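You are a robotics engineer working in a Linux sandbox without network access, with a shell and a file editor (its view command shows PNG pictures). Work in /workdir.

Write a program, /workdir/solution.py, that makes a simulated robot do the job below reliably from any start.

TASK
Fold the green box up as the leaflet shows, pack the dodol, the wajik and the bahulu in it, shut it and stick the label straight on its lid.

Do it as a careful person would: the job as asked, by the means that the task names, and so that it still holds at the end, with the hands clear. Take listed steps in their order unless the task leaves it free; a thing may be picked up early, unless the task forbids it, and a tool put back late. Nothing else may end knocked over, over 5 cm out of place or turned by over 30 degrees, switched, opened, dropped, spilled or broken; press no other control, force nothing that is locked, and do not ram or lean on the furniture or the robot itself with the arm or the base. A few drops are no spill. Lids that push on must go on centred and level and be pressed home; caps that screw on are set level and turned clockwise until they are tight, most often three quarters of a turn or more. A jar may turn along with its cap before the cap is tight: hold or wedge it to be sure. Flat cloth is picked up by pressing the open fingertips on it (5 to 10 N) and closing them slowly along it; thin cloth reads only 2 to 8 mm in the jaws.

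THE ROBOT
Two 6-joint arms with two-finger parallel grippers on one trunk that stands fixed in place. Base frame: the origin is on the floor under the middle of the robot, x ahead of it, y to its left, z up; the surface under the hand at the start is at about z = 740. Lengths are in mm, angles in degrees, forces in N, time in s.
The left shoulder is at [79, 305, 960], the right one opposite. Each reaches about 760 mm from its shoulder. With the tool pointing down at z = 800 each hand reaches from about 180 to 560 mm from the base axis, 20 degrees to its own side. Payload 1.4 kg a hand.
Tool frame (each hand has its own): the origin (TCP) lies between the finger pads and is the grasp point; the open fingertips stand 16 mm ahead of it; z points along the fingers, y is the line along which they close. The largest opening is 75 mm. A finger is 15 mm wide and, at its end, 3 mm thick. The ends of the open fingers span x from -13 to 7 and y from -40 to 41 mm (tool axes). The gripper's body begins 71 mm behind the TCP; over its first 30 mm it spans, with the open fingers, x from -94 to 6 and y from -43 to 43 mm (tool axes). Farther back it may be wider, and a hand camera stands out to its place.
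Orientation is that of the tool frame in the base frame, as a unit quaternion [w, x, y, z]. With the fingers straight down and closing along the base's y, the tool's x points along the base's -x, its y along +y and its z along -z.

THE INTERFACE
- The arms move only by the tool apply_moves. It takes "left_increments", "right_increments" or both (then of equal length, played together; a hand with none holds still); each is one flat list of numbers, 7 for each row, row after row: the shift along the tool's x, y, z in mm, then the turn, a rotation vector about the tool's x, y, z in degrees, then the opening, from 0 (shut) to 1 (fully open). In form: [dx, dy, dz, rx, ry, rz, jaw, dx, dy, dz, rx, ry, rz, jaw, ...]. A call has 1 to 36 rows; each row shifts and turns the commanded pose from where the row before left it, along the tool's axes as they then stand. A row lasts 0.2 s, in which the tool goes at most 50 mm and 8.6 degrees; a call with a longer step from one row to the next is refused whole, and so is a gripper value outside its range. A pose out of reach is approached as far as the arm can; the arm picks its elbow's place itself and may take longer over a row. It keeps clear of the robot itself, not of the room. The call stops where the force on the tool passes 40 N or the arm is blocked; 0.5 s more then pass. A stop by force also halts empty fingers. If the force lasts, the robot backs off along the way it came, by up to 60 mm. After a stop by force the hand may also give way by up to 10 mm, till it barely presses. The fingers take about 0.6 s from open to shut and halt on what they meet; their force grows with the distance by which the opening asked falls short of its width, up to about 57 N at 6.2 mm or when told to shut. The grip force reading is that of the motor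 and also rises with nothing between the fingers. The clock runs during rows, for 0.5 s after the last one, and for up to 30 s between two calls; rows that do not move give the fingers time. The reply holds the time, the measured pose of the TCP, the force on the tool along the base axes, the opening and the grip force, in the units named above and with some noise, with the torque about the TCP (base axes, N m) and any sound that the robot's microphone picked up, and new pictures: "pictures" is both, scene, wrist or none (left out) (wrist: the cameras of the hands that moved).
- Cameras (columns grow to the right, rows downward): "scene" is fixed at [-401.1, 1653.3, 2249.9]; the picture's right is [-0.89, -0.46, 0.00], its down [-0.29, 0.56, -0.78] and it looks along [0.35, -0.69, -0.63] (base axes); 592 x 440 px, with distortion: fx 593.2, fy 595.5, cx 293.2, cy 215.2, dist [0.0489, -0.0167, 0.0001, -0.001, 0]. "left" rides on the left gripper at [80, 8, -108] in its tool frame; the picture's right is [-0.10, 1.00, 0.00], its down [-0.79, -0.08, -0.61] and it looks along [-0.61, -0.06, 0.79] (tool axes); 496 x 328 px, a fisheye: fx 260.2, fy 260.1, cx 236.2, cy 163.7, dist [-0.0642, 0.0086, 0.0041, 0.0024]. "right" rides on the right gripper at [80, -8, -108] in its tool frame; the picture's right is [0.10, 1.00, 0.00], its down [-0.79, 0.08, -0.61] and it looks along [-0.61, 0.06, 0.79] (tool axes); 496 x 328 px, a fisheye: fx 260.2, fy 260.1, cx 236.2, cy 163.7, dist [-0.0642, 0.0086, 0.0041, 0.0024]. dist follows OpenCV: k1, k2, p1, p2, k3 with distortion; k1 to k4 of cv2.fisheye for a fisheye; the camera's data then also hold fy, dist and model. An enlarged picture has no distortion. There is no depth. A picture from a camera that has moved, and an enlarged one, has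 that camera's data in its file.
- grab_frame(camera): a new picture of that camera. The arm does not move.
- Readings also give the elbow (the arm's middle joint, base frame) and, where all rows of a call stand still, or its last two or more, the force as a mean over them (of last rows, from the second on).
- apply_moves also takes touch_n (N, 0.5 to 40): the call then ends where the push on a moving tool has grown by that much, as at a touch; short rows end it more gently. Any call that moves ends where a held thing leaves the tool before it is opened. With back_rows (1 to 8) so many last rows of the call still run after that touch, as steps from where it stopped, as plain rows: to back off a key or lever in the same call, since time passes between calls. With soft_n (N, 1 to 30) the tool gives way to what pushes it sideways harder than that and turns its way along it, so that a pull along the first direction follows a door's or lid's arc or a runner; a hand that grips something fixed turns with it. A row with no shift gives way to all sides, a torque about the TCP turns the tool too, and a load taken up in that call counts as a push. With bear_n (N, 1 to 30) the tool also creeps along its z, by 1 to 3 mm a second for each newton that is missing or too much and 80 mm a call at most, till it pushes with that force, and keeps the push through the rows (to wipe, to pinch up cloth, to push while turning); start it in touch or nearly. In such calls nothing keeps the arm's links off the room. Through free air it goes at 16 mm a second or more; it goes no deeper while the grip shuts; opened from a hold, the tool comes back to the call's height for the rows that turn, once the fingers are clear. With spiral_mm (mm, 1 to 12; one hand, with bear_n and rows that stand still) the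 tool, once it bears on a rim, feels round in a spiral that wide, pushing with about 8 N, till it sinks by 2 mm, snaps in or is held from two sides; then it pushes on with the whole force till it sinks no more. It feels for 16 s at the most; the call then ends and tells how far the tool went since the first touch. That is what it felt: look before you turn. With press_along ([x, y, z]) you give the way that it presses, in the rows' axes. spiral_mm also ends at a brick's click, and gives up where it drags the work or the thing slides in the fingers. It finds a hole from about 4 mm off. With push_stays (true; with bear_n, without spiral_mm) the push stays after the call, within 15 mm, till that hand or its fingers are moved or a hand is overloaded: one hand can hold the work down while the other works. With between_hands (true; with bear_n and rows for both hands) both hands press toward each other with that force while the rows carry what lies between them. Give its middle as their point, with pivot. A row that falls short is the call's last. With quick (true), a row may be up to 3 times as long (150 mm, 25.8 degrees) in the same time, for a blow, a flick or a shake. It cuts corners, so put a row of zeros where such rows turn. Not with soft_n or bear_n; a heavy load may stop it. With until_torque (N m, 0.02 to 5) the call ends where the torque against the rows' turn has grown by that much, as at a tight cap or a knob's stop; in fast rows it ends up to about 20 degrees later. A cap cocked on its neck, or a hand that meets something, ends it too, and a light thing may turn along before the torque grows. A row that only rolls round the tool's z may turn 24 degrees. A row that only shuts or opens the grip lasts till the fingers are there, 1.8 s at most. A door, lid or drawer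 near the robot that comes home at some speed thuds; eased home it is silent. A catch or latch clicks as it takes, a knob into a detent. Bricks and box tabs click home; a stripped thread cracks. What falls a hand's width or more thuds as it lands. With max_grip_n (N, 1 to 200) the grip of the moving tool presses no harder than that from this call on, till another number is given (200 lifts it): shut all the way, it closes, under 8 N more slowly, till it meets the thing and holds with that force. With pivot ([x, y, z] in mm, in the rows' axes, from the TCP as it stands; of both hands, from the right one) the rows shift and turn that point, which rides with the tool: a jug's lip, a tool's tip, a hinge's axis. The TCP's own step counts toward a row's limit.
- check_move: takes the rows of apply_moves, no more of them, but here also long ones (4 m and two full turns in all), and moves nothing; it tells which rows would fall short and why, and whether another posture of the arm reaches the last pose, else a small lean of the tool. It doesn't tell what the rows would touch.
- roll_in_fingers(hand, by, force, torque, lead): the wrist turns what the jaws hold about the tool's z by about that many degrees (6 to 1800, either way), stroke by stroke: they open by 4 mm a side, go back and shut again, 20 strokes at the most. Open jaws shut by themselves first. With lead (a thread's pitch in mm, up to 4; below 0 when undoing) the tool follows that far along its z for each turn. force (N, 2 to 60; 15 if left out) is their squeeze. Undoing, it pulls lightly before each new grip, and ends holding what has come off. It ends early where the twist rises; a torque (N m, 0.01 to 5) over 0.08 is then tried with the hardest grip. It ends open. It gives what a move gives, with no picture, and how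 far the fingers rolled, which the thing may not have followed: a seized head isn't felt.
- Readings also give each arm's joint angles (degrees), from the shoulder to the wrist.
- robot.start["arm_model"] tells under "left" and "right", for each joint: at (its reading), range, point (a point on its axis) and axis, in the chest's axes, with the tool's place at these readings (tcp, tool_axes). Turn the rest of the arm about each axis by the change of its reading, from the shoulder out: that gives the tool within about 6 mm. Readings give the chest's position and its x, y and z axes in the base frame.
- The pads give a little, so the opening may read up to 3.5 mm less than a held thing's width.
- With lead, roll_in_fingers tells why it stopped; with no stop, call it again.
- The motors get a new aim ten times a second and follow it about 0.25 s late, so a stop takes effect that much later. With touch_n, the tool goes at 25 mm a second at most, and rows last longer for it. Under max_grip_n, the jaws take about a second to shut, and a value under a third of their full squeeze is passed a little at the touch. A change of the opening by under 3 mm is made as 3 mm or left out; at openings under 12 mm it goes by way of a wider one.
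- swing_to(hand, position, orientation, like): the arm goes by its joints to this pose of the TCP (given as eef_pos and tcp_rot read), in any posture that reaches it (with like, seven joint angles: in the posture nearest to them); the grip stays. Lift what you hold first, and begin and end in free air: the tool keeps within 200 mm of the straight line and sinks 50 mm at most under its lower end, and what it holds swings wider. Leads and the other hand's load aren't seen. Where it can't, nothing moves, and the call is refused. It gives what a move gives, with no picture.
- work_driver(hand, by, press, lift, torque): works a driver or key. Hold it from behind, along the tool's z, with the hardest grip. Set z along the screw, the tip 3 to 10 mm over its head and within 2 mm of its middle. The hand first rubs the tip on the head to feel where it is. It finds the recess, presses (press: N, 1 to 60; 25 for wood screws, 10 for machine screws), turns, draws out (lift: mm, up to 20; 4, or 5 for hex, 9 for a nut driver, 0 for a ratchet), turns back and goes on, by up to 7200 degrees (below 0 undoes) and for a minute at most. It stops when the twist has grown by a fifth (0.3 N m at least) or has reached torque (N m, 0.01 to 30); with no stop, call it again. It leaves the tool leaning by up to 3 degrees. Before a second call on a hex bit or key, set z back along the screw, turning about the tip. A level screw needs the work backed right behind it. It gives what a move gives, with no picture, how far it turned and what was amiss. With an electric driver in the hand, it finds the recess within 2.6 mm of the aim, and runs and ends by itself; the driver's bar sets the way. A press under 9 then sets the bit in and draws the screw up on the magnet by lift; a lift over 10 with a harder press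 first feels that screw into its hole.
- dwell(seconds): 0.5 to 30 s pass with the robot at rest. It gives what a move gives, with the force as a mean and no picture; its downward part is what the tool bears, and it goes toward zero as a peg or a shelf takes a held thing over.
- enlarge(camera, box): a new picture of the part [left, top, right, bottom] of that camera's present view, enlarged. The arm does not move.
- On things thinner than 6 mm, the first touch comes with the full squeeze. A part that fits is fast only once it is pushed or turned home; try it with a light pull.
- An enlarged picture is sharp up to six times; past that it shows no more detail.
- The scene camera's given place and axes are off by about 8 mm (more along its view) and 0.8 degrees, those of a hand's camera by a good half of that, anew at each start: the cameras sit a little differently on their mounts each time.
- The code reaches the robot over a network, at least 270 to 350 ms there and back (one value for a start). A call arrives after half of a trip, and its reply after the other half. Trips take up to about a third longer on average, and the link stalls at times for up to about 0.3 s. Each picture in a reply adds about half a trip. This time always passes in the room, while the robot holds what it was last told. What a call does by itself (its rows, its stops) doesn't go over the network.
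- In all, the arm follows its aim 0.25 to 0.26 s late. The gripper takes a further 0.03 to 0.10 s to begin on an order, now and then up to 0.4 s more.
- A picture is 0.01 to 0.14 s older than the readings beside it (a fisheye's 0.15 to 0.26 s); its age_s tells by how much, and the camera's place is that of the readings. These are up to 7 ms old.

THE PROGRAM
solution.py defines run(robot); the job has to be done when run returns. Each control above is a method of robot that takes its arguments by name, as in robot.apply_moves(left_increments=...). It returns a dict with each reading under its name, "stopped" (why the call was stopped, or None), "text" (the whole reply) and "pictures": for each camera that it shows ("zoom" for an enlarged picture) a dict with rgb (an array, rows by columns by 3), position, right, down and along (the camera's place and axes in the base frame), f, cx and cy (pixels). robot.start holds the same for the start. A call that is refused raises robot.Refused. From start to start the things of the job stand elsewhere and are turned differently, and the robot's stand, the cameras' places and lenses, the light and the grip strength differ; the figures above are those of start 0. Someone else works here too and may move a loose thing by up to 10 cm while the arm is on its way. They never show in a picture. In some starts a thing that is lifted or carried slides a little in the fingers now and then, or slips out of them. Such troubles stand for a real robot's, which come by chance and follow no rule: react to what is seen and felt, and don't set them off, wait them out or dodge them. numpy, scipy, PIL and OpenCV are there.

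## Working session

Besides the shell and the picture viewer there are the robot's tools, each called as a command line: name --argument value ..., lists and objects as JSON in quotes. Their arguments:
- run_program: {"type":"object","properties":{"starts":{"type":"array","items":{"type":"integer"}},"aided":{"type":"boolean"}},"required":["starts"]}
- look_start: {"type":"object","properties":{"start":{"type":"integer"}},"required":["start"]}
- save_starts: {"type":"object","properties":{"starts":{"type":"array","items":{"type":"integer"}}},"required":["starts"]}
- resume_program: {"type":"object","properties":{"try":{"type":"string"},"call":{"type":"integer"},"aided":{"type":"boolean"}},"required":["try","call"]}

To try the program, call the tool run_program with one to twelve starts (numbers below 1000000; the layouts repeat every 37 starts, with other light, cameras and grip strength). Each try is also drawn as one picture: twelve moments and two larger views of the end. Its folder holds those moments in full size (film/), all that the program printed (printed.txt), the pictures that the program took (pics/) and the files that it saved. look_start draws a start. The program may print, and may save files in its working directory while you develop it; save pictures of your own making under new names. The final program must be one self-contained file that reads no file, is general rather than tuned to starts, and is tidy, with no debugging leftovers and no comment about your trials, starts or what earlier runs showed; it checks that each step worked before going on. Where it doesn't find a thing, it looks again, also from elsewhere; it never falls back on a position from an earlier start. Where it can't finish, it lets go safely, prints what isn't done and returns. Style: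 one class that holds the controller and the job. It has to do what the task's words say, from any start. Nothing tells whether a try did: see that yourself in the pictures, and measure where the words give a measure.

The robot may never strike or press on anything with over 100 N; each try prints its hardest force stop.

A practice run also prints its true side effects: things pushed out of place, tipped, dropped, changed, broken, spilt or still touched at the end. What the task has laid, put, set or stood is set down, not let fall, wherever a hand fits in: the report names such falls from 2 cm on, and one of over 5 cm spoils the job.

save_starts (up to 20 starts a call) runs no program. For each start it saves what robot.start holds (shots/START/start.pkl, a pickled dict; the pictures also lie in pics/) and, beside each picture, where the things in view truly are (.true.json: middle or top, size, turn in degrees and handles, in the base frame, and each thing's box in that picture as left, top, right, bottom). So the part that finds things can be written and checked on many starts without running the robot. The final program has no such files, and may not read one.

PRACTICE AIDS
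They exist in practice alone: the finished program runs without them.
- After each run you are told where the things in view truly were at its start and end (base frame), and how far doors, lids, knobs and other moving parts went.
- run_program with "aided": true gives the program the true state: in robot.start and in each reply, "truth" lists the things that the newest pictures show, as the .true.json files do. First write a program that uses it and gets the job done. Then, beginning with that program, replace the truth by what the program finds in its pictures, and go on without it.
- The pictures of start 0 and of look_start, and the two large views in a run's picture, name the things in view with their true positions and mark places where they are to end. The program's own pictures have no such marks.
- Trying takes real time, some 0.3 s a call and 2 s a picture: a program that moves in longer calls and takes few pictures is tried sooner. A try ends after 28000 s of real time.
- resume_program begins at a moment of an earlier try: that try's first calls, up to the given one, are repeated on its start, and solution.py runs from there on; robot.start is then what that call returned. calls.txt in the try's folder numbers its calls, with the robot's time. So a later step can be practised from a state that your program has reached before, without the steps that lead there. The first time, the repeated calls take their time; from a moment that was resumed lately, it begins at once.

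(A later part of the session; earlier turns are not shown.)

```bash
cd /workdir; cat src/60_work.py; grep -n "def \|self.step(" src/40_fold.py src/50_pack.py; nproc
```

```text
    # ---------------------------------------------------------------- the job

    def get_bearings(self):
        """Learns the errors of both arms from the flat blank, and finds the table's edge and the things."""
        views = [self.prepare(h, self.robot.start["pictures"][h]) for h in HANDS]
        for view in views:
            self.fit_mount(view)
            self.look(view.hand, view)
        for h in HANDS:
            self.park(OTHER[h])
            views += self.calibrate(h, 9)
            colours = np.vstack([view.rgb[::6, ::6].reshape(-1, 3) for view in views if view.hand == h])
            self.arms[h].white = np.median(colours[colours.min(1) > np.percentile(colours.min(1), 60)], 0)
        self.table_edge = self.find_table_edge(views)
        self.note_leaflet()
        for view in views:
            self.notice(view)
            if view.hand == "right" and "label" not in self.things:
                self.note_label(view)
        self.seek_label()
        for name in SWEETS:
            if name not in self.things:
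                self.seek(name)
        self.note_leaflet()

    def note_leaflet(self):
        """Keeps the arms from the back of the table, where the leaflet stands, except where things are known to lie."""
        back = max(self.table_edge + 460, carry(self.box, self.edges.points)[:, 0].max())
        ys = [place[1, 3] for _, place in self.things.values() if place[0, 3] > back - 110]
        left, right = min([y - 85 for y in ys if y > 0] + [600]), max([y + 85 for y in ys if y < 0] + [-600])
        self.obstacles["leaflet"] = (planar(back, 0, 0) @ pose(spin(Y, 20)), np.array([0, right, 0]), np.array([200, left, 300]))

    def persist(self, lack, one_try, tries):
        """Repeats a stage until it finds that it is done. After any mishap it lets go and looks at the box again."""
        for _ in range(tries):
            try:
                if one_try():
                    return
            except Exception as mishap:
                with suppress(Exception):
                    self.recover(mishap)
                    self.inspect("left", {}, elsewhere=self.slack > 4)
            if self.reply["t"] > PATIENCE or self.unseen > 4:
                break
        raise Snag(lack)

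    def work(self):
        try:
            self.get_bearings()
            self.persist("the box is not folded", self.fold_tray, 75)
            for name in SWEETS:
                self.persist(f"the {name} is not packed", lambda: self.pack(name), 12)
            with suppress(Snag):
                self.persist("the sweets lie apart", self.close_ranks, 7)
            self.persist("the lid is not shut", self.shut_lid, 20)
            self.persist("the label is not on the lid", self.stick_label, 14)
            self.persist("the lid has not stayed shut", self.shut_lid, 3)
            print("done")
        except Snag as snag:
            print("not done:", snag)
        for h in HANDS:
            with suppress(Snag):
                self.arms[h].load = 0
                self.travel(h, shift(0, 0, 60) @ self.arms[h].goal, OPEN)
                self.park(h)
src/40_fold.py:5:    def set_by(rest, angle, seconds=0):
src/40_fold.py:10:    def moment(self, name, angle, rest=None):
src/40_fold.py:14:    def flap_angle(self, name):
src/40_fold.py:18:    def flap_at(name, angle):
src/40_fold.py:23:    def ears(self, name):
src/40_fold.py:26:    def kin(self, name):
src/40_fold.py:30:    def lever_step(self, name, top):
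src/40_fold.py:40:        def on(angle, along, up=0, jaw=None, share=1.0, **more):
src/40_fold.py:51:        step = self.step(
src/40_fold.py:62:    def lever(self, job):
src/40_fold.py:71:    def pinch_ways(self, name, spots, leans, angle=90.0, depth=30.0, held=False):
src/40_fold.py:81:        def at_edge(a, deep, jaw, clear=0, **more):
src/40_fold.py:102:    def pinch(self, job):
src/40_fold.py:118:    def letting_go(self, name, grip, angles):
src/40_fold.py:123:    def fold_step(self, name, peak, seconds, angle):
src/40_fold.py:128:        def at(a):
src/40_fold.py:137:        step = self.step(
src/40_fold.py:146:    def fold(self, job):
src/40_fold.py:156:    def handles(self):
src/40_fold.py:169:                steps.append(self.step("slide by " + name, self.slide, costs + cost + extra + 14 * (rest < 30), self.kin(name),
src/40_fold.py:177:    def wall_handle(self, side, press=PINCH_PRESS):
src/40_fold.py:181:        return self.step(f"slide by {side} outer", self.slide, abs(lean) / 5 + abs(y) / 12, self.side_wall(side),
src/40_fold.py:186:    def steadied(self, step, side):
src/40_fold.py:192:    def doubt_wall(self, step, side):
src/40_fold.py:198:    def side_wall(self, side):
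src/40_fold.py:201:    def against(self, name, angles, turns, points):
src/40_fold.py:212:    def push_step(self, name, peak, seconds):
src/40_fold.py:226:        def at(a, clear=0, up=0, share=None):
src/40_fold.py:237:        step = self.step(
src/40_fold.py:248:    def back_step(self, meet):
src/40_fold.py:256:        def at(a, share):
src/40_fold.py:266:        step = self.step(
src/40_fold.py:277:    def push(self, job):
src/40_fold.py:282:    def linked(self, name, grip, angles, rests, press=0.0):
src/40_fold.py:293:    def lift_step(self, slope, peak, last):
src/40_fold.py:299:        def at(a, pull):
src/40_fold.py:307:        step = self.step("lift the lid", self.bend_by_pinch, costs, ("tuck",), True, above=ways[:1], pinch=ways[1:],
src/40_fold.py:313:    def bend_by_pinch(self, job):
src/40_fold.py:319:    def raise_step(self, side, slope):
src/40_fold.py:325:        def at(a, top):
src/40_fold.py:331:        step = self.step(
src/40_fold.py:337:    def roll_step(self, side, lag=None):
src/40_fold.py:346:        def at(a, bent, radius, jaw, share, push=0, clear=0, up=0, finger=name, **more):
src/40_fold.py:354:        def palm(up, jaw, down=0, **more):
src/40_fold.py:369:        step = self.step(
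src/40_fold.py:381:    def roll(self, job):
src/40_fold.py:403:    def press_tabs(self, job):
src/40_fold.py:408:        def press(jaw, *waits):
src/40_fold.py:430:    def flap_steps(self, name, enough, peak=0, seconds=0):
src/40_fold.py:442:    def side_steps(self, side):
src/40_fold.py:448:    def folding_steps(self):
src/40_fold.py:472:    def advance(self, steps, move=False):
src/40_fold.py:479:        def first(steps):
src/40_fold.py:506:    def fold_tray(self):
src/50_pack.py:5:    def sweet_grips():
src/50_pack.py:11:    def sweet_step(self, title, name, places, costs, jaws, grips=None):
src/50_pack.py:18:        step = self.step(f"{title} the {name}", self.put, costs[k] + grip_costs[grip], (name, *self.packed),
src/50_pack.py:24:    def takes(self, name, grips=None, askew=False):
src/50_pack.py:33:    def take(self, job):
src/50_pack.py:57:    def nudge_step(self, name, side, end):
src/50_pack.py:70:        step = self.step("push the " + name, self.nudge, costs, (name,), above=[to(shift(0, 0, 40) @ clear, jaw=0)], near=[to(clear, step=12)],
src/50_pack.py:75:    def free_sweet(self, name):
src/50_pack.py:84:    def nudge(self, job):
src/50_pack.py:92:    def check_grip(self, h, name):
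src/50_pack.py:97:    def sweet_at(self, view, name, points):
src/50_pack.py:101:    def slipped(self, job, view):
src/50_pack.py:111:    def put(self, job):
src/50_pack.py:130:    def put_step(self, name, places, costs, takes=None):
src/50_pack.py:138:    def free_spots(self, grips):
src/50_pack.py:151:    def shift_sweet(self, take, put, grips):
src/50_pack.py:168:    def spread_step(self, x):
src/50_pack.py:172:        return self.step("make room", self.spread, 3 * abs(y + 1 - 0.23 * lean), tuple(SWEETS), above=[to(shift(x, -24, 80) @ goals, jaw=OPEN)],
src/50_pack.py:178:    def play_all(self, job):
src/50_pack.py:185:    def spread(self, job):
src/50_pack.py:190:    def pack(self, name):
src/50_pack.py:226:    def snug_step(self, name, jaw=44):
src/50_pack.py:233:        def at(face, z, back=0, **more):
src/50_pack.py:237:        step = self.step(f"push the {name} in", self.snug, abs(lean) / 8 + abs(y) / 2, [name, *self.side_wall("right" if out > 0 else "left")],
src/50_pack.py:244:    def snug(self, job):
src/50_pack.py:249:    def close_ranks(self):
src/50_pack.py:258:    def wing_step(self, name, yaw):
src/50_pack.py:271:        def at(a, share=1.0, clear=0, back=0, radius=44, **more):
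src/50_pack.py:280:        step = self.step(
src/50_pack.py:287:        step.holders, step.hold = self.step("hold", None, costs, ("tuck",), above=ways[:1], on=[dict(ways[1], angles={name: 125})]), 1.0
src/50_pack.py:290:    def tuck_step(self, peak):
src/50_pack.py:302:        def at(a, share):
src/50_pack.py:305:        step = self.step("fold the tuck", self.fold, costs, ("tuck", "lid"), above=ways[:1], pinch=ways[1:],
src/50_pack.py:312:    def shut_step(self, heel, bent=140):
src/50_pack.py:325:        def at(angles, tilt, point, finger, jaw, force, **more):
src/50_pack.py:329:        def on_tuck(lid, tuck, clear=0, up=0, press=1.0, **more):
src/50_pack.py:339:        def on_lid(lid, press, tilt=0, jaw=OPEN, up=0, **more):
src/50_pack.py:343:        def home(press):
src/50_pack.py:348:        step = self.step(
src/50_pack.py:361:    def shortfall(self, h):
src/50_pack.py:365:    def shut(self, job):
src/50_pack.py:388:    def press_step(self, title, points, force):
src/50_pack.py:395:        step = self.step(title, self.press, tilts / 3, tuple(self.panels), above=[to(pose(turns, points[0] + 70 * Z), jaw=OPEN)],
src/50_pack.py:401:    def press(self, job):
src/50_pack.py:410:    def shut_lid(self):
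src/50_pack.py:433:    def label_grips(self, places):
src/50_pack.py:440:    def peel_step(self, draw):
src/50_pack.py:443:        step = self.step("peel the label", self.peel, costs, ("label", "feeder"),
src/50_pack.py:454:    def peels(self):
src/50_pack.py:464:    def peel(self, job):
src/50_pack.py:479:    def lay_step(self, holds):
src/50_pack.py:487:        def at(angle, up=0, back=0, jaw=0, **more):
src/50_pack.py:492:        step = self.step("lay the label", self.lay, costs, tuple(self.panels), True,
src/50_pack.py:504:    def shove_step(self, name):
src/50_pack.py:512:        return self.step("push the box", self.slide, depth / 3 + abs(lean) / 10, tuple(self.panels),
src/50_pack.py:515:    def shove(self, step):
src/50_pack.py:534:    def lay_job(self, holds):
src/50_pack.py:546:    def lay(self, job):
src/50_pack.py:558:    def label_on_lid(self):
src/50_pack.py:567:    def stick_label(self):
2
```

```bash
cd /workdir; PYTHONPATH=. python3 - <<'E'
from ed import edit
edit('25_things.py', ("""            if name not in self.things if self.in_tray(place) else news and name not in self.packed:
                self.note(name, place, far)
""","""            if (name not in self.things) if self.in_tray(place) else (news and name not in self.packed):
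                self.note(name, place, far)
"""))
E
./mk.sh; cp solution.py /tmp/new2.py; cp /tmp/final048.py solution.py
sed -n '/def note(/,/def notice/p' src/25_things.py | head -40; sed -n '/def seek(/,$p' src/25_things.py | head -50; sed -n 1,225p src/50_pack.py
```

```text
    def note(self, name, place, far=999):
        """Keeps a thing's pose, and from how far it was seen. A sweet may be in the box; with no pose it is in the hand."""
        for known in (self.things, self.obstacles, self.packed):
            known.pop(name, None)
        if place is None:
            return
        if name in SWEETS and self.in_tray(place):
            self.packed[name] = shift(0, 0, 2 * HALF_CARD) @ inv(self.box) @ place
        else:
            self.things[name] = far, place
            self.obstacles[name] = block(place, {"feeder": FEEDER + 4, "label": np.r_[LABEL, 1]}.get(name, SWEET))

    def view_of(self, h, place, size, far):
        """Takes a hand's camera to where it sees a block whole, as nearly from above as it can."""
        goals, ways = self.vantages(h, place[:3, 3], far, 1500, 42, 0.38)
        corners = carry(inv(self.box) @ place, np.transpose(choices((-0.6, 0, 0.6), (-0.6, 0, 0.6), (0, 1))) * size)
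        eyes = goals @ self.arms[h].mount
        ways += 400 * (1 - unit(eyes[:, :3, 3] - place[:3, 3])[:, 2]) + self.random.uniform(0, 40, len(ways))
        near, poses = np.argsort(ways)[:70], list(self.folded().values())
        unseen = np.array([1 - self.in_sight(h, goals[k], corners, poses).mean() for k in near])
        for k in near[np.argsort(ways[near] + 1500 * unseen)[:4]]:
            with suppress(Snag):
                self.reach(h, goals[k], OPEN)
                return self.shoot(h)
        return None

    def view_inside(self):
        """A view of the inside of the tray. The box's place is taken anew from it."""
        view = self.view_of("left", self.box @ shift(0, 0, 21), np.array([130, 76, 0]), (215, 290))
        if view and self.look("left", view):
            view.found = self.notice(view)
        return view

    def seek(self, name):
        """Looks at a sweet from close by. If it isn't there, looks in the box and all over the table."""
        spots = [(x, y) for y in (320, 120, 480, -100) for x in (self.table_edge + 130, self.table_edge + 340)]
        for attempt in range(24):
            if name in self.things and attempt % 3 < 2:
                place = self.things[name][1]
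                view = self.view_of("left" if place[1, 3] > -60 else "right", place, SWEET, (210, 290))
    def seek(self, name):
        """Looks at a sweet from close by. If it isn't there, looks in the box and all over the table."""
        spots = [(x, y) for y in (320, 120, 480, -100) for x in (self.table_edge + 130, self.table_edge + 340)]
        for attempt in range(24):
            if name in self.things and attempt % 3 < 2:
                place = self.things[name][1]
                view = self.view_of("left" if place[1, 3] > -60 else "right", place, SWEET, (210, 290))
            elif self.angles["left outer"] > 60 and attempt % 6 in (0, 2):
                view = self.view_inside()
            else:
                spots.append(spots.pop(0))
                view = self.view_of("left", planar(*spots[-1], 0), np.array([200, 200, 0]), (340, 430))
            if view and name in view.found and norm(self.eye(view)[:3, 3] - view.found[name][:3, 3]) < 380:
                return self.note(name, view.found[name], 300)
        raise Snag(f"the {name} can't be found")

    def find_table_edge(self, views):
        """The x of the table's near edge: where most views show the plain top ending, on the way to the robot."""
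        floor = carry(self.box, np.c_[self.panels["floor"].outline, np.zeros(4)])
        xs, votes = np.arange(min(floor[:, 0].min(), 330) + 50, 90, -2), 0
        for view in views:
            eye = self.eye(view)
            past_plate = (xs + np.outer((PLATE[0][2] - TABLE, PLATE[1][2] - TABLE), eye[0, 3] - xs) / (eye[2, 3] - TABLE)).min(0)
            local = carry(inv(eye), np.stack(np.meshgrid(xs, np.arange(-400.0, 400, 8), [TABLE]), -1)[:, :, 0])
            pixels = project(view.camera, local).astype(np.float32)
            rgb, free = (cv2.remap(image, pixels[..., 0], pixels[..., 1], cv2.INTER_LINEAR)
                         for image in (view.rgb / self.arms[view.hand].white, view.free))
            free = (free > 0) & (unit(local)[..., 2] > 0.55) & (past_plate > PLATE[1][0] + 18)
            steps = norm(cv2.blur(rgb[:, 3:] - rgb[:, :-3], (1, 3)))
            plain = (free & (rgb.min(-1) > np.maximum(0.8 * rgb.max(-1), 0.4)))[:, :-3] & (steps < 0.07)
            run = np.lib.stride_tricks.sliding_window_view(plain[:, :-4], 10, 1).all(-1)
            coloured = rgb.min(-1) < 0.65 * rgb.max(-1) - 0.03
            votes = votes + (run & (steps[:, 12:-1] > 0.12) & (free & ~coloured)[:, 16:]).sum(0)
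        votes = np.convolve(votes, np.ones(5), "same")
        edge = xs[13 + votes.argmax()]
        return edge if votes.max() > 130 else min(edge, xs[0] - 50, PLATE[1][0] + 15)

    # ---------------------------------------------------------------- packing

    @staticmethod
    def sweet_grips():
        """The poses of a hand on a sweet, and their costs."""
        lean, offset = choices(GRIP_LEANS, GRIP_OFFSETS)
        return placed(spin(Z, 90) @ spin(Y, 180 + lean), np.c_[0 * lean, offset, 3 + 0 * lean],
                      np.c_[-6.3 * np.sign(lean), 0 * lean, 0 * lean]), abs(lean) / 4 + abs(offset) / 3

    def sweet_step(self, title, name, places, costs, jaws, grips=None):
        """A hand comes down to a sweet at one of some places (box frame), changes its opening and goes up again."""
        poses, grip_costs = self.sweet_grips()
        k, grip = choices(range(len(places)), range(len(poses)) if grips is None else grips)
        goals = places[k] @ poses[grip]
        lifts = ((0, -36, 92), (0, -4, 72), (0, -2, 24)) if title == "put" else ((0, 0, 55), (0, 0, 24))
        ways = [to(shift(lift) @ goals, step=20) for lift in lifts]
        step = self.step(f"{title} the {name}", self.put, costs[k] + grip_costs[grip], (name, *self.packed),
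                         above=[dict(ways[0], jaw=jaws[0])], near=ways[1:], down=[to(goals, step=8)],
                         jaw=[to(jaw=jaws[1], rows=2)], up=[dict(way) for way in ways[::-1]])
        step.grips, step.name, step.places, step.down = grip, name, places[k], goals
        return step

    def takes(self, name, grips=None, askew=False):
        """The jobs that take a sweet off the table, the best first. Askew, the fingers turn it as they close."""
        yaw, roll = choices((0, 16, -16, 32, -32), (0, 9, -9)) if askew else np.zeros((2, 1))
        turns = pose(spin(Z, yaw) @ spin(Y, roll), np.outer(abs(roll) / 2.6, Z))
        places = inv(self.box) @ self.things[name][1] @ np.vstack([turns, pose(spin(Z, 180)) @ turns])
        step = self.sweet_step("take", name, places, np.tile(abs(yaw) / 2 + abs(roll), 2), (OPEN if askew else 68, SWEET[0]), grips)
        jobs = [job for h in HANDS for job in self.variants(step, h, self.box, self.margins.get(step.title, 0), 60)]
        return sorted(jobs, key=lambda job: job.cost)

    def take(self, job):
        """Takes a sweet with a light grip, after a last look at it from above."""
        h, name = job.hand, job.step.name
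        planned = self.things[name][1]
        self.approach(job)
        view = self.shoot(h)
        seen = view.found.get(name)
        if seen is None and self.sweet_at(view, name, carry(planned, np.outer((-34, -27, 27, 34), Y) + SWEET * Z)).sum() > 1:
            seen = planned
        if seen is None or norm(seen[:3, 3] - planned[:3, 3]) > 20:
            raise Snag(f"the {name} is not where it was")
        turn = wrap(2 * (heading(seen) - heading(planned))) / 2
        job.place = planar(*seen[:2, 3], heading(planned) + turn) @ inv(planned) @ self.box
        for phase in ("near", "down"):
            self.play(job, phase)
            self.settle(h)
        self.arms[h].load = 40
        self.play(job, "jaw", max_grip_n=SWEET_GRIP)
        self.await_jaws(h)
        self.note(name, None)
        self.check_grip(h, name)
        self.play(job, "up")
        self.check_grip(h, name)

    def nudge_step(self, name, side, end):
        """Shut fingers push a sweet's long side, in the middle or at one end, to where it is easier to take."""
        place, shoulder = self.things[name][1], self.arms["left"].points[0]
        shares = np.array([0, 0.25, 0.5, 0.75, 1])
        moves = swing(-17 * end * Y, Z, 60 * side * end * shares) if end else shift(np.outer(shares, -70 * side * X))
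        start, after = (carry(inv(place @ move), shoulder)[:2] for move in moves[[0, -1]])
        turns, tilts = uprights((20, 36, 50, 58))
        turns = spin(Z, np.degrees(np.arctan2(start[1], start[0]))) @ turns
        balls, radii = carry(pose(turns, 8 * Z), self.fingers[:, :3]), self.fingers[:, 3]
        out = SWEET[0] / 2 + np.where(balls[..., 2] - radii < SWEET[2], radii - side * balls[..., 0], 0).max(1).clip(max=13)
        goals = inv(self.box) @ place @ pose(turns, carry(moves, np.c_[side * out, 29 * end + 0 * out, 8 + 0 * out]))
        clear = shift((inv(self.box) @ place)[:3, 0] * side * 7) @ goals[0]
        costs = tilts / 12 + out / 8 + max(norm(after) - 560, 260 - norm(after), 0) / 2 + abs(unit(after)[0]) * (8 if norm(after) < 625 else -12)
        step = self.step("push the " + name, self.nudge, costs, (name,), above=[to(shift(0, 0, 40) @ clear, jaw=0)], near=[to(clear, step=12)],
                         push=[to(goal, step=9) for goal in goals], leave=[to(shift(0, 0, 50) @ goals[-1])])
        step.name, step.aim = name, place @ moves[-1]
        return step if norm(after) < max(norm(start), 610) else None

    def free_sweet(self, name):
        """Pushes a sweet that can't be taken as it lies, or moves the box away from it."""
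        steps = [self.nudge_step(name, side, end) for side in (1, -1) for end in (1, 0, -1)]
        jobs = [self.arrange(step, self.box) for step in steps if step]
        if any(jobs):
            return self.nudge(min(filter(None, jobs), key=lambda job: job.step.costs[job.hand][job.index]))
        self.obstacles[name] = block(self.things[name][1], np.array([170, 170, 200]))
        self.advance([(0, self.spread_step(0))], move=True)

    def nudge(self, job):
        self.approach(job)
        self.play(job, "near", max_grip_n=200)
        self.settle(job.hand)
        self.play(job, "push")
        self.note(job.step.name, job.step.aim)
        self.play(job, "leave")

    def check_grip(self, h, name):
        if not SWEET[0] - 8 < self.width(h) < SWEET[0] + 5:
            self.arms[h].load = 0
            raise Snag(f"the {name} is not in the fingers")

    def sweet_at(self, view, name, points):
        """Whether a view shows a sweet's wrapper at each of some points."""
        return sample(np.float32(self.wrappers(view)[name]), project(view.camera, carry(inv(self.eye(view)), points)), 0) > 0.5

    def slipped(self, job, view):
        """How far the sweet has slid along itself in the fingers, from where its nearer end is seen."""
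        h, step = job.hand, job.step
        sweet = self.where(h) @ inv(step.down[job.index]) @ step.places[job.index]
        way = np.sign(carry(inv(sweet), self.eye(view)[:3, 3])[1])
        offs = np.arange(-18.0, 19)
        height = SWEET[2] * (abs(carry(inv(sweet), self.eye(view)[:3, 3])[1]) < SWEET[1] / 2)
        seen = self.sweet_at(view, step.name, carry(sweet, np.outer(way * (SWEET[1] / 2 + offs), Y) + height * Z))
        return sweet[:3, 1] * way * (offs[seen].max() + 0.5 if seen.any() else 0)

    def put(self, job):
        """Sets down the sweet that a hand carries: in the box toward the back wall, so that the tuck finds room in front."""
        h, a, name, spot = job.hand, self.arms[job.hand], job.step.name, job.step.places[job.index]
        self.begin(job)
        self.check_grip(h, name)
        job.place = planned = shift(-self.slipped(job, self.shoot(h)) * (1, 1, 0)) @ job.place
        self.play(job, "near")
        self.settle(h)
        self.check_grip(h, name)
        if self.in_tray(planned @ spot) and self.motor_angles(h, planned @ shift(0, 8, 0) @ job.step.down[job.index])[1] > 1:
            job.place = planned @ shift(0, 8, 0)
        self.play(job, "down")
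        self.move({h: to(force=-1.5 * Z, rows=2)})
        self.note(name, job.place @ spot @ shift(0, 0, -spot[2, 3]))
        a.load = 0
        self.play(job, job.step.phases["jaw"] + job.step.phases["up"][:1])
        job.place = planned
        self.play(job, job.step.phases["up"][1:])

    def put_step(self, name, places, costs, takes=None):
        """The step that sets a sweet down at one of some places: with any grip, or with those by which it can be taken."""
        grips = takes and sorted({job.step.grips[job.index] for job in takes})
        step = self.sweet_step("put", name, np.vstack([places, places @ pose(spin(Z, 180))]), np.tile(costs, 2), (SWEET[0], SWEET[0] + 4.5), grips)
        for h in HANDS if takes else ():
            step.gaps[h][~np.isin(step.grips, [job.step.grips[job.index] for job in takes if job.hand == h])] = -1
        return step

    def free_spots(self, grips):
        """Poses (box frame) on the free table at which the left hand can take a sweet with one of some grips, and their costs."""
        x, y, yaw = choices(np.arange(self.table_edge + 80, 540, 40), range(100, 520, 40), range(0, 360, 24))
        places = planar(x, y, yaw)
        blocks = [*self.obstacles.values(), *self.box_slabs().values(), block(self.box, np.array([200, 110, 3]))]
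        room = np.min([box_distance(carry(inv(frame), places[:, :3, 3] + 30 * Z), low - 200 * Z, high) for frame, low, high in blocks], 0)
        q, spare = self.motor_angles("left", places[:, None] @ self.sweet_grips()[0][grips])
        k = np.flatnonzero((room > 55) & (spare.max(1) > 8))
        k = k[self.room(self.body("left", q[k, spare[k].argmax(1)], OPEN)) > 8]
        costs = self.random.uniform(0, 8, len(k)) - np.minimum(room[k], 130) / 4 - np.minimum(spare[k].max(1), 20) / 2
        best = np.argsort(costs)[:24]
        return inv(self.box) @ places[k[best]], costs[best]

    def shift_sweet(self, take, put, grips):
        """Takes a sweet and sets it down. If that fails with it still held, sets it down on the table."""
        try:
            self.take(take)
            put.step.run(put)
        except Snag as snag:
            if self.arms[take.hand].load:
                with suppress(Snag):
                    self.check_grip(take.hand, take.step.name)
            self.recover(snag)
            self.inspect(take.hand, {})
            for step in (put.step, self.put_step(take.step.name, *self.free_spots(grips), [take])) * 2:
                step.gaps[take.hand][step.grips != take.step.grips[take.index]], step.gaps[OTHER[take.hand]][:] = -1, -1
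                job = self.arms[take.hand].load and self.arrange(step, self.box)
                with suppress(Snag):
                    job and self.put(job)

    def spread_step(self, x):
        """Shut fingers go down between the sweets and open, to make room for one more. They push at the middle, lest the sweets turn."""
        y, lean = choices((9, 6, 3, -2, -8), (32, 36, 40, 44, 48))
        goals = placed(spin(Z, 90) @ spin(Y, 180 - lean), np.c_[0 * y, y, 10 + 0 * y], 6.3 * X)
        return self.step("make room", self.spread, 3 * abs(y + 1 - 0.23 * lean), tuple(SWEETS), above=[to(shift(x, -24, 80) @ goals, jaw=OPEN)],
                         near=[to(jaw=0, rows=3), to(shift(x, -4, 60) @ goals), to(shift(x, 0, 22) @ goals, step=25)],
                         down=[to(shift(x, 0, 0) @ goals, step=8)],
                         spread=[to(shift(x * (ROOM - jaw) / ROOM, 0, 0) @ goals, jaw=jaw, rows=2) for jaw in (20, 32, 44, ROOM)],
                         leave=[to(jaw=40, rows=2), to(shift(0, -4, 60) @ goals), to(shift(0, -24, 80) @ goals)])

    def play_all(self, job):
        self.begin(job)
        for phase in list(job.step.phases)[1:]:
            self.play(job, phase, max_grip_n=200)
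            if phase == "near":
                self.settle(job.hand)

    def spread(self, job):
        self.play_all(job)
        for spot in self.packed.values():
            spot[0, 3] = np.copysign(max(abs(spot[0, 3]), (ROOM + SWEET[0]) / 2 + 4.5), spot[0, 3])

    def pack(self, name):
        """One try at bringing a sweet into the box, or a step toward it. Tells whether it was there already."""
        if name in self.packed:
            return True
        if self.packed:
            self.view_inside()
        xs = np.arange(-34.0, 35)
        ends = [carry(spot, np.outer((-42, 0, 42), Y))[:, 0] for other, spot in self.packed.items() if other != name]
        room = np.min([abs(xs[:, None] - end).min(1) - SWEET[0] / 2 for end in ends] or [99 - xs], 0)
        x, room = xs[room.argmax()], room.max()
        if 6 < room < (27, 25, 0)[min(self.failures.get("make room", 0), 2)]:
            self.advance([(0, self.spread_step(x))])
            return False
        self.seek(name)
        if name in self.packed:
            return False
        slot = planar(x, 2, 0, 2 * HALF_CARD + SWEET[2] * (room < 25))[None]
        step = self.put_step(name, slot, np.zeros(1))
        grips = np.unique(step.grips[step.gaps["left"] >= min(step.gaps["left"].max(), 1)])
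        takes = self.takes(name, grips)
        step = takes and self.put_step(name, slot, np.zeros(1), takes)
        put = step and self.arrange(step, self.box)
        if takes and not put:
            self.advance([(0, step)], move=True)
            return False
        if not put:
            takes = self.takes(name) or self.takes(name, askew=True)
            put = takes and self.arrange(self.put_step(name, *self.free_spots(grips), takes[:12]), self.box)
        if not put:
            self.free_sweet(name)
            return False
        take = next(job for job in takes if job.hand == put.hand and job.step.grips[job.index] == put.step.grips[put.index])
        self.shift_sweet(take, put, grips)
        self.seek(name)
        return False
```

```bash
cd /workdir; sed -n 28,70p src/40_fold.py; sed -n 150,185p src/40_fold.py; sed -n 428,530p src/40_fold.py; cat dry.py
```

```text
        return [name, self.panels[name].parent, *(ear for ear in self.ears(name) if self.angles[ear] < 20)]

    def lever_step(self, name, top):
        """One finger presses on a flat flap's crease, the other takes its edge, and the hand tips it up."""
        panel, (length, spots) = self.panels[name], FLAPS[name]
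        spot, flip, lean = choices(spots, (1, -1), (0, 8, -8))
        crease, x = panel.hinge + panel.axis * spot[:, None] + Z * HALF_CARD, panel.axis * flip[:, None]
        turns = aimed(-Z * cos(lean[:, None]) + x * sin(lean[:, None]), x)
        outward = np.sign(turns[:, :, 1] @ panel.way)
        rest = max(self.flap_angle(name), 0)
        depth = length * sin(rest)

        def on(angle, along, up=0, jaw=None, share=1.0, **more):
            heel = along * (np.exp(1j * np.radians(angle)) if along > 0 else 1)
            span = length * np.exp(1j * np.radians(angle)) - heel
            jaw = jaw or np.sqrt(abs(span) ** 2 - depth ** 2)
            tilt = np.degrees(np.angle(span) - np.arcsin(depth / abs(span))) - 3
            at = np.c_[-6.3 * np.sign(lean), -outward * jaw / 2, 0 * lean]
            goal = placed(spin(panel.axis, tilt) @ turns, crease + panel.way * heel.real + Z * (heel.imag + up), at)
            return to(goal, jaw=jaw, at=at * (1, share, 1), angles={name: angle}, **more)

        start, share = length * cos(rest) + 6.5 - OPEN, self.random.uniform(0.5, 0.75)
        lift = [on(rest + top * t, min(start + 2.5, -3) * (1 - t)) for t in np.linspace(0, 1, 7)[1:]]
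        step = self.step(
            "lever " + name, self.lever, abs(lean) / 1.5, self.kin(name),
            above=[on(rest, start, 50, OPEN)], near=[on(rest, start, 9, OPEN)],
            press=[on(rest, start, 0, OPEN, 0.2, force=-3 * Z, rows=2), to(rows=2),
                   on(rest, start, 0, OPEN, share, force=-LEVER_PRESS * Z, rows=2), on(rest, start + 2.5, share=share, rows=4)],
            lift=lift, leave=[on(rest + top, -6, 0, OPEN, force=0 * Z, rows=2), on(rest + top / 2, -8, 8, OPEN), on(rest + 8, start, 60, OPEN)])
        step.phases["lift"] = [dict(way, jaw=0) for way in [dict(step.phases["press"][-1], rows=2), *lift]]
        step.seconds = 8
        step.after, step.disturbs = {name: self.set_by(rest, rest + top, step.seconds)}, self.ears(name)
        return step

    def lever(self, job):
        self.begin(job)
        self.play(job, "near")
        self.settle(job.hand)
        self.play(job, "press", max_grip_n=200)
        self.play(job, "lift", max_grip_n=self.random.uniform(9, 12.5))
        self.wait(job.step.seconds)
        self.play(job, "leave", max_grip_n=200)

        if job.step.seconds:
            self.settle(job.hand, times=1, within=4)
            self.wait(job.step.seconds)
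        self.play(job, "back")
        self.play(job, "leave")

    def handles(self):
        """Grips on the standing flaps, by which the box can be slid. Raising a low one pushes the box, best not toward the table's edge."""
        steps, flat, at_brink = [], self.angles["back"] < 70, self.box_room(self.box[None])[0, -1] < 10
        for name, cost in (("front", 0), *((h + " inner", 12 * flat) for h in HANDS), ("tuck", 24)):
            rest = self.flap_angle(name)
            if rest < 13 or (name != "front" and 20 < self.angles["back"] < 66 and self.slack < 16):
                continue
            if self.folded()[self.panels[name].line[-2 - ("inner" in name)]][2, 2] < cos(12):
                continue
            extras = {56: 0, 64: 0, 76: 20, 88: 30} if rest < 30 or cost else {90: 0, 70: 0} if rest < 70 else {90: 0}
            cost += 60 * max(self.box[0, :3] @ self.panels[name].way, 0) * (rest < 38 and at_brink)
            for angle, extra in extras.items():
                ways, grip, costs = self.pinch_ways(name, FLAPS[name][1], (0, 17, -17, 32, -32), angle)
                steps.append(self.step("slide by " + name, self.slide, costs + cost + extra + 14 * (rest < 30), self.kin(name),
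                                       above=ways[:1], pinch=ways[1:], leave=self.letting_go(name, grip, self.flap_at(name, angle))))
                steps[-1].after = self.flap_at(name, self.set_by(rest, angle, 6))
                if 32 < self.angles["back"] < 66:
                    steps[-1].after["back"] = min(self.angles["back"], 45)
                steps[-1].disturbs = ["back"] if 32 < self.angles["back"] < 86 else []
        return steps + [self.wall_handle(side) for side in HANDS if self.flap_angle(side + " inner") > 170]

    def wall_handle(self, side, press=PINCH_PRESS):
        y, flip, lean = choices((0, -14, -28), (1, -1), (0, 17, -17, 32, -32))
        x = Y * flip[:, None]
        goals = pose(aimed(-Z * cos(lean[:, None]) + x * sin(lean[:, None]), x), np.c_[0 * y - 95 * SIDE[side], y, 0 * y + 42])
        return self.step(f"slide by {side} outer", self.slide, abs(lean) / 5 + abs(y) / 12, self.side_wall(side),
                         above=[to(shift(0, 0, 48) @ goals, jaw=36)],
                         pinch=[to(goals, force=-press * Z * (press > PINCH_PRESS)), to(rows=2), to(jaw=0, rows=3), to(force=-press * Z, rows=2)],
                         leave=[to(force=0 * Z), to(jaw=34, rows=2), to(shift(0, 0, 55) @ goals)])

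                return

    def flap_steps(self, name, enough, peak=0, seconds=0):
        """The steps, each with its rank, that bring a flap nearer to standing."""
        angle = self.flap_angle(name)
        if angle > enough:
            return []
        if angle < 13:
            return [(rank, self.lever_step, name, top) for rank, top in ((2, 48), (4, 38), (12, 28))]
        if angle < 38:
            return [(rank, self.fold_step, name, top, seconds * (top == peak), start)
                    for rank, start, top in ((0, 56, peak), (0.5, 56, 95), (2, 66, peak), (2.5, 66, 100), (9, 84, 95))]
        return [(0, self.fold_step, name, peak, seconds, start) for start in (90, 72)] + [(1, self.push_step, name, peak, seconds)]

    def side_steps(self, side):
        """The steps, each with its rank, that bring a side wall on once its ears are in."""
        if self.angles[side + " outer"] > 40:
            return [(0, self.roll_step, side, LONGEST_LAG + 8), (10, self.roll_step, side)] * int(self.flap_angle(side + " inner") < 170)
        return self.flap_steps(side + " inner", 35, 112) or [(0, self.raise_step, side, slope) for slope in (120, 100)]

    def folding_steps(self):
        """The steps that can come next, each with its rank. There are none once the tray stands."""
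        a, steps = self.angles, []
        flat = [side for side in HANDS if a[side + " outer"] < 20]
        if a["back"] < 13:
            steps = [step for name in ("left inner", "right inner", "tuck") for step in self.flap_steps(name, 13)]
            steps += self.flap_steps("front", 78, 142, WALL_TIME)
        if len(flat) == 2:
            if not steps and a["back"] < 32:
                steps = [(0, self.lift_step, 56, 120, 116), (1, self.lift_step, 56, 113, 104), (3, self.lift_step, 64, 113, 104)]
            if not steps and a["back"] < 74 and max(a[ear] for ear in self.ears("back")) < 25:
                steps = [(0, self.back_step, 104), (3, self.back_step, 117)]
            if not steps and max(a[ear] for ear in self.ears("front")) < 25:
                steps = self.flap_steps("front", 76, 142, WALL_TIME)
        begun = [side for side in HANDS if 35 < self.flap_angle(side + " inner") < 170 and side not in flat]
        ears = [[ear for ear in (side + " back ear", side + " front ear")
                 if a[ear] < (57 if begun or self.slack > 4 or self.history.count("push " + ear) > 1 else 62)] for side in flat]
        steps = steps or [(rank, self.push_step, names[0], peak, 10) for names in ears if names
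                          for rank, peak in ((0, 126), (1, 112)) if a[names[0]] < SET_SHARE * peak - 10]
        if not steps and begun and a["back"] < 72 and a["lid"] < 8 and self.failures.get("push lid", 0) < 2:
            steps = [(0, self.push_step, "lid", 30, 6)] + [(10, *step[1:]) for step in self.side_steps(begun[0])]
        steps = steps or [step for side in begun or HANDS for step in self.side_steps(side)]
        return [(rank, make(*args)) for rank, make, *args in steps]

    def advance(self, steps, move=False):
        """Does the best of some steps that can be done. Where there is no good one, or if told to, it moves the box.

        Tells whether a step ran to its end.
        """
        ranked = sorted(((rank + 3 * self.failures.get(step.title, 0), step) for rank, step in steps), key=lambda s: s[0])

        def first(steps):
            return next(filter(None, (self.arrange(step, self.box) for step in steps if not move)), None)

        safe = self.box_room(self.box[None])[0, -2:].min() > -20
        job = (safe and first(step for rank, step in ranked if rank < 10) or self.shift_for([step for rank, step in steps if rank < 10])
               or first(step for rank, step in ranked))
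        if not job:
            self.slack, self.margins = min(self.slack + 4, 32), {title: margin // 2 for title, margin in self.margins.items()}
            raise Snag("no step can be done with the box where it is")
        before, ended = dict(self.angles), not hasattr(job, "way")
        self.history.append(job.step.title)
        try:
            job.step.run(job)
        except Snag as snag:
            self.recover(snag)
            ended = False
            if re.search("out of reach|no free way", str(snag)):
                self.margins[job.step.title] = self.margins.get(job.step.title, 0) + 6
        self.inspect(job.hand, job.step.after, job.step.disturbs, job.step.mishaps)
        if hasattr(job, "way"):
            self.failures = {}
        elif all(abs(self.angles[name] - before[name]) < 3 for name in job.step.after):
            self.failures[job.step.title] = self.failures.get(job.step.title, 0) + 1
        if not hasattr(job, "way"):
            self.slack = 0
        return ended

    def fold_tray(self):
        steps = self.folding_steps()
        if steps:
            self.advance(steps)
        return not steps
import glob, pickle, sys, time, os, json, re, traceback
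os.environ['OPENBLAS_NUM_THREADS']='1'
exec(''.join(open(f).read() for f in sorted(glob.glob('/workdir/src/[0-8]*.py'))))
np.set_printoptions(precision=0, suppress=True, linewidth=200)
EDGE={0:175,13:231,15:280,2:180,21:190,24:188,3:285,5:178,7:173,9:141,1:156,10:176,12:236,16:290,17:172,18:284,20:177,25:219,26:276,4:183,6:123,14:134,19:221,22:222,23:227,8:194}
class Dry(Packer):
    """Kinematics only."""
    def send(s, orders, **o): s.clock += .2*max(map(len,orders.values()))+.9
    def wait(s, t): s.clock += t
    def joints(s, h): return s.arms[h].q if hasattr(s.arms[h],'q') else Packer.joints(s,h)
    def width(s, h): return 9 if vars(s).get('rolling') and s.arms[h].jaw < 1 and s.arms[h].effort[2] > -3 else 46 if s.arms[h].load else max(s.arms[h].jaw, 2)
    def settle(s,*a,**k): s.clock += 1.5
    def adjust(s): pass
    def anchor(s, h): pass
    def press_tabs(s, job): s.clicks = 2; s.clock += 45
    def roll(s, job): s.rolling = True; Packer.roll(s, job); s.rolling = False
    def shoot(s, h): s.clock += .6; return SimpleNamespace(hand=h,q=s.arms[h].q,found={k:v[1] for k,v in s.things.items()})
    def look(s,*a,**k): return None
    def slipped(s,*a): return 0*Z
    def seek(s, name): s.clock += 5; return
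    def seek_label(s): s.clock += 5
    def await_jaws(s, h): s.clock += 1
    def view_inside(s): s.clock += 5
    def persist(s, lack, f, n):
        if 'dodol' in lack or 'not shut' in lack: pickle.dump(s.__dict__|dict(get_bearings=None), open(f'/workdir/sim/out/dry{s.n}_{lack.split()[1]}.pkl','wb'))
        if lack.split()[1] == STOP: raise Snag('stop')
        if s.skip and s.skip not in lack: return
        s.skip=None; Packer.persist(s, lack, f, n)
    def label_on_lid(s): return shift(LID) if s.log[-1].startswith('lay') else None
    def begin(s, job):
        t=job.step.title
        s.log.append('>%d,%d,%d'%tuple(np.r_[job.way[-1,:2,3],heading(job.way[-1])]) if hasattr(job,'way') else re.sub(r' from.*','',t).replace('left ','l').replace('right ','r').replace('lever ','L').replace('fold ','F').replace('push ','P').replace(' the ','').replace(' ','').replace('wing','w').replace('inner','i').replace('front','f').replace('back','b').replace('ear','e').replace('tuck','t'))
        Packer.begin(s, job); s.ok=True
    def nudge(s, job):
        Packer.nudge(s, job); s.log.append('nudge')
    def recover(s, e):
        if sum(x[0]=='!' for x in s.log)>10: raise RuntimeError('stuck')
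        os.environ.get('TB') and traceback.print_exc()
        s.log.append('!'+str(e).split()[-1]); s.ok=False; Packer.recover(s,e)
    def inspect(s, h, after, *more, **kw):
        s.clock += 3
        if s.ok:
            s.angles.update(after)
            if s.log[-1]=='liftlid': s.angles['tuck']=7
            if s.log[-1]=='pushback': s.angles['lid']=float(os.environ.get('LID',7))
            if any('outer' in k and v>85 for k,v in after.items()): s.angles.update({k:90 for k in s.angles if 'ear' in k and k.split()[0] in list(after)[0]},front=88,back=87)
            if len(s.log)>1 and s.log[-1]=='makeroom':
                for k,v in s.packed.items(): s.packed[k]=planar(np.sign(v[0,3])*54,3,0,3)
            if 'ear' not in s.log[-1] and s.log[-1][0] in '>F': s.box_places.append(s.box_places[-1]+s.random.normal(0,1,3)*(6,6,2))
        s.ok=False
def load(n, seed=0):
    st=pickle.load(open(f'/workdir/shots/{n}/start.pkl','rb')); p=Dry(SimpleNamespace(start=st,check_move=dict,Refused=KeyError)); p.log=[]; p.clock=95; p.ok=False; p.random=np.random.default_rng(seed)
    T={t['name']:t for f in glob.glob(f'/workdir/shots/{n}/pics/*.true.json') for t in json.load(open(f))['things']}
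    p.box_places=[np.r_[T['green box']['centre'][:2],T['green box']['yaw']]]
    for i,k in enumerate(SWEETS): t=T.get(k,dict(centre=[300+110*i,480],yaw=40*i)); p.note(k,planar(*t['centre'][:2],t['yaw']))
    t=T.get('label',dict(centre=[400,-380],yaw=-90)); L=planar(*t['centre'][:2],t['yaw']); p.note('label',L@shift(0,0,75)); p.note('feeder',L@shift(0,44,0))
    floor=carry(p.box,np.c_[p.panels['floor'].outline,np.zeros(4)])[:,0].min()
    p.table_edge=EDGE.get(n,min(floor-25,260,min(v[1][0,3] for v in p.things.values())-60))
    p.note_leaflet()
    p.get_bearings=lambda:None; p.T=T; p.n=n; p.skip=None
    return p
def again(n, stage):
    p=Dry.__new__(Dry); p.__dict__.update(pickle.load(open(f'/workdir/sim/out/dry{n}_{stage}.pkl','rb'))); p.get_bearings=lambda:None; p.skip=stage; p.log=[]; p.clock=0; p.note_leaflet(); [vars(a).setdefault('adrift',False) for a in p.arms.values()]; return p
FROM, STOP = (sys.argv[2:]+['-','-'])[:2]
def print(*a, **k): p.log.append(' '.join(map(str,a))) if 'again' not in a[0] else 0
if __name__=='__main__':
  for n in eval(sys.argv[1]):
    p=load(n%37,n) if FROM=='-' else again(n,FROM); t=time.time(); b=p.box_places[0]
    try: p.work()
    except RuntimeError: pickle.dump(p.__dict__|dict(get_bearings=None), open(f'/workdir/sim/out/dry{n}_dead.pkl','wb')); p.log.append(str({k:round(v) for k,v in p.angles.items() if v})+str(p.box_places[-1]))
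    except Exception: p.log.append(traceback.format_exc()[-400:])
    sys.stdout.write(f"{n} {b} edge {p.table_edge:.0f} | {len(p.log)} steps {sum(x[0]=='>' for x in p.log)} slides {p.clock:.0f}s cpu {time.time()-t:.0f} | {re.sub(r'(( [^ ]+){1,4}?)\1{2,}',r'\1 ...',' '+' '.join(p.log))}\n"); sys.stdout.flush()
```

```bash
cd /workdir; cat > /tmp/bk.py <<'E'
import os; os.environ['OPENBLAS_NUM_THREADS']='1'
import sys,pickle,time; sys.path[:0]=['/workdir','/tmp']
import final048
from new2 import *
import new2
d,views=pickle.load(open('/tmp/b166.pkl','rb'))
p=Packer.__new__(Packer); p.__dict__.update(d)
print('edge',p.table_edge,p.box_places[-1].round())
np.set_printoptions(precision=0,suppress=True)
st=p.lever_step('right inner',48)
idx=np.arange(len(st.goals))
for x in range(380,480,15):
    pl=planar(x,0,-90); pl2=planar(x,0,90)
    out=[]
    for q in (pl,pl2):
        cr=carry(q,p.panels['right inner'].hinge)[0]
        out.append((round(cr),int(p.backed(st,idx,q).sum()),len(idx)))
    print(x,out)
print('empty',p.backed(st,idx[:0],p.box).shape,p.backed(st,idx[:0],np.zeros((0,4,4))).shape)
steps=[p.lift_step(56,120,116),p.fold_step('front',142,5,56),p.back_step(104),p.push_step('left back ear',126,10),p.raise_step('left',120),p.roll_step('left'),p.spread_step(0)]
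for s in steps:
    i=np.arange(len(s.goals)); b=p.backed(s,i,p.box); print(s.title,b.shape,b.mean().round(2),(s.forces[:,2]<-2.5).sum(), p.backed(s,i[:0],p.box).shape)
    if s.held:
        hs=p.holders(s); i=np.arange(len(hs.goals)); print('   holders',len(i),'%.2f'%p.backed(hs,i,p.box).mean())
    print('   prospects',p.prospects(s,planar(np.array([330.,380,430]),np.zeros(3),np.array([0.,-60,-90]))), p.prospects(s,np.zeros((0,4,4))))
E
python3 /tmp/bk.py; grep -n "PATIENCE\|^HOLD\|LEVER_PRESS\|PINCH_PRESS" src/01_const.py
```

```text
edge 284 [443. -25. -63.]
380 [(380, 6, 6), (380, 6, 6)]
395 [(395, 6, 6), (395, 6, 6)]
410 [(410, 6, 6), (410, 6, 6)]
425 [(425, 6, 6), (425, 6, 6)]
440 [(440, 6, 6), (440, 6, 6)]
455 [(455, 6, 6), (455, 6, 6)]
470 [(470, 6, 6), (470, 6, 6)]
empty (0,) (0,)
lift the lid (70,) 1.0 0 (0,)
   holders 1557 1.00
61:HOLD, PINCH_HOLD, LEVER_PRESS, PINCH_PRESS, SWEET_GRIP, TWIST = 15.0, 7.0, 19.0, 3.8, 4.0, 450.0
74:PATIENCE = 3000Traceback (most recent call last):
  File "/tmp/bk.py", line 25, in <module>
    print('   prospects',p.prospects(s,planar(np.array([330.,380,430]),np.zeros(3),np.array([0.,-60,-90]))), p.prospects(s,np.zeros((0,4,4))))
                                                                                                             ~~~~~~~~~~~^^^^^^^^^^^^^^^^^^^^^
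  File "/tmp/new2.py", line 1543, in prospects
    k, v = np.array([k, v])[:, self.backed(step, v, places[k])]
                                                    ~~~~~~^^^
IndexError: arrays used as indices must be of integer (or boolean) type
```

```bash
cd /workdir; grep -n "def choices" -A4 src/00_head.py; sed -i 's/pl=planar(x,0,-90); pl2=planar(x,0,90)/pl=planar(x,0,0); pl2=planar(x,0,180)/; s/range(380,480,15)/range(390,470,10)/; s/, p.prospects(s,np.zeros((0,4,4))))/)/' /tmp/bk.py; cat >> /tmp/bk.py <<'E'
s=p.lever_step('front',48); s.gaps={h:g*0-1 for h,g in s.gaps.items()}
print('no variants',p.prospects(s,planar(np.array([330.,380,430]),np.zeros(3),np.array([0.,-60,-90]))), p.variants(s,'left',p.box,0,12))
E
python3 /tmp/bk.py
```

```text
edge 284 [443. -25. -63.]
390 [(558, 6, 6), (222, 0, 6)]
400 [(568, 6, 6), (232, 0, 6)]
410 [(578, 6, 6), (242, 0, 6)]
420 [(588, 6, 6), (252, 0, 6)]
430 [(598, 6, 6), (262, 0, 6)]
440 [(608, 6, 6), (272, 0, 6)]
450 [(618, 6, 6), (282, 0, 6)]
460 [(628, 6, 6), (292, 0, 6)]
empty (0,) (0,)
lift the lid (70,) 1.0 0 (0,)
   holders 1557 1.00
   prospects [  6. -99. -99.]
fold front from 56 to 142 (56,) 1.0 11 (0,)
   prospects [ 16.  17. -99.]
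push back (1400,) 1.0 2 (0,)
   holders 233 1.00
   prospects [-99. -99. -99.]
push left back ear (792,) 1.0 0 (0,)
   holders 15846 1.00
   prospects [11. 54. 28.]
raise left (42,) 1.0 3 (0,)
   holders 10073 1.00
   prospects [-99. -99.  37.]
roll left (6,) 1.0 2 (0,)
   holders 4474 1.00
   prospects [-99. -99.  23.]
make room (25,) 1.0 0 (0,)
   prospects [46. 49. 63.]
no variants [-99. -99. -99.] []
```

```bash
cd /workdir; for s in $(seq 162 173); do echo -n "$s: "; tail -1 runs/048_start$s/calls.txt | cut -c1-60; tail -1 runs/048_start$s/printed.txt | cut -c1-100; done; (T=280 ./dr.sh "[18,16,3,15,26,13]" - dodol > /tmp/dry_new.txt 2>&1 &) ; sleep 1
```

```text
162: 901 2718.8 s apply_moves
not done: the box is not folded
163: 668 1821.6 s apply_moves
done
164: 909 2403.1 s apply_moves
not done: the lid is not shut
165: 734 1993.5 s apply_moves
done
166: 255 762.7 s apply_moves
not done: the box is not folded
167: 736 2006.0 s apply_moves
done
168: 952 2594.6 s apply_moves
done
169: 787 2091.7 s apply_moves
done
170: 824 2097.9 s apply_moves
done
171: 771 2078.6 s apply_moves
done
172: 1083 2981.8 s apply_moves
not done: the lid is not shut
173: 808 2169.3 s apply_moves
not done: the lid is not shut
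```

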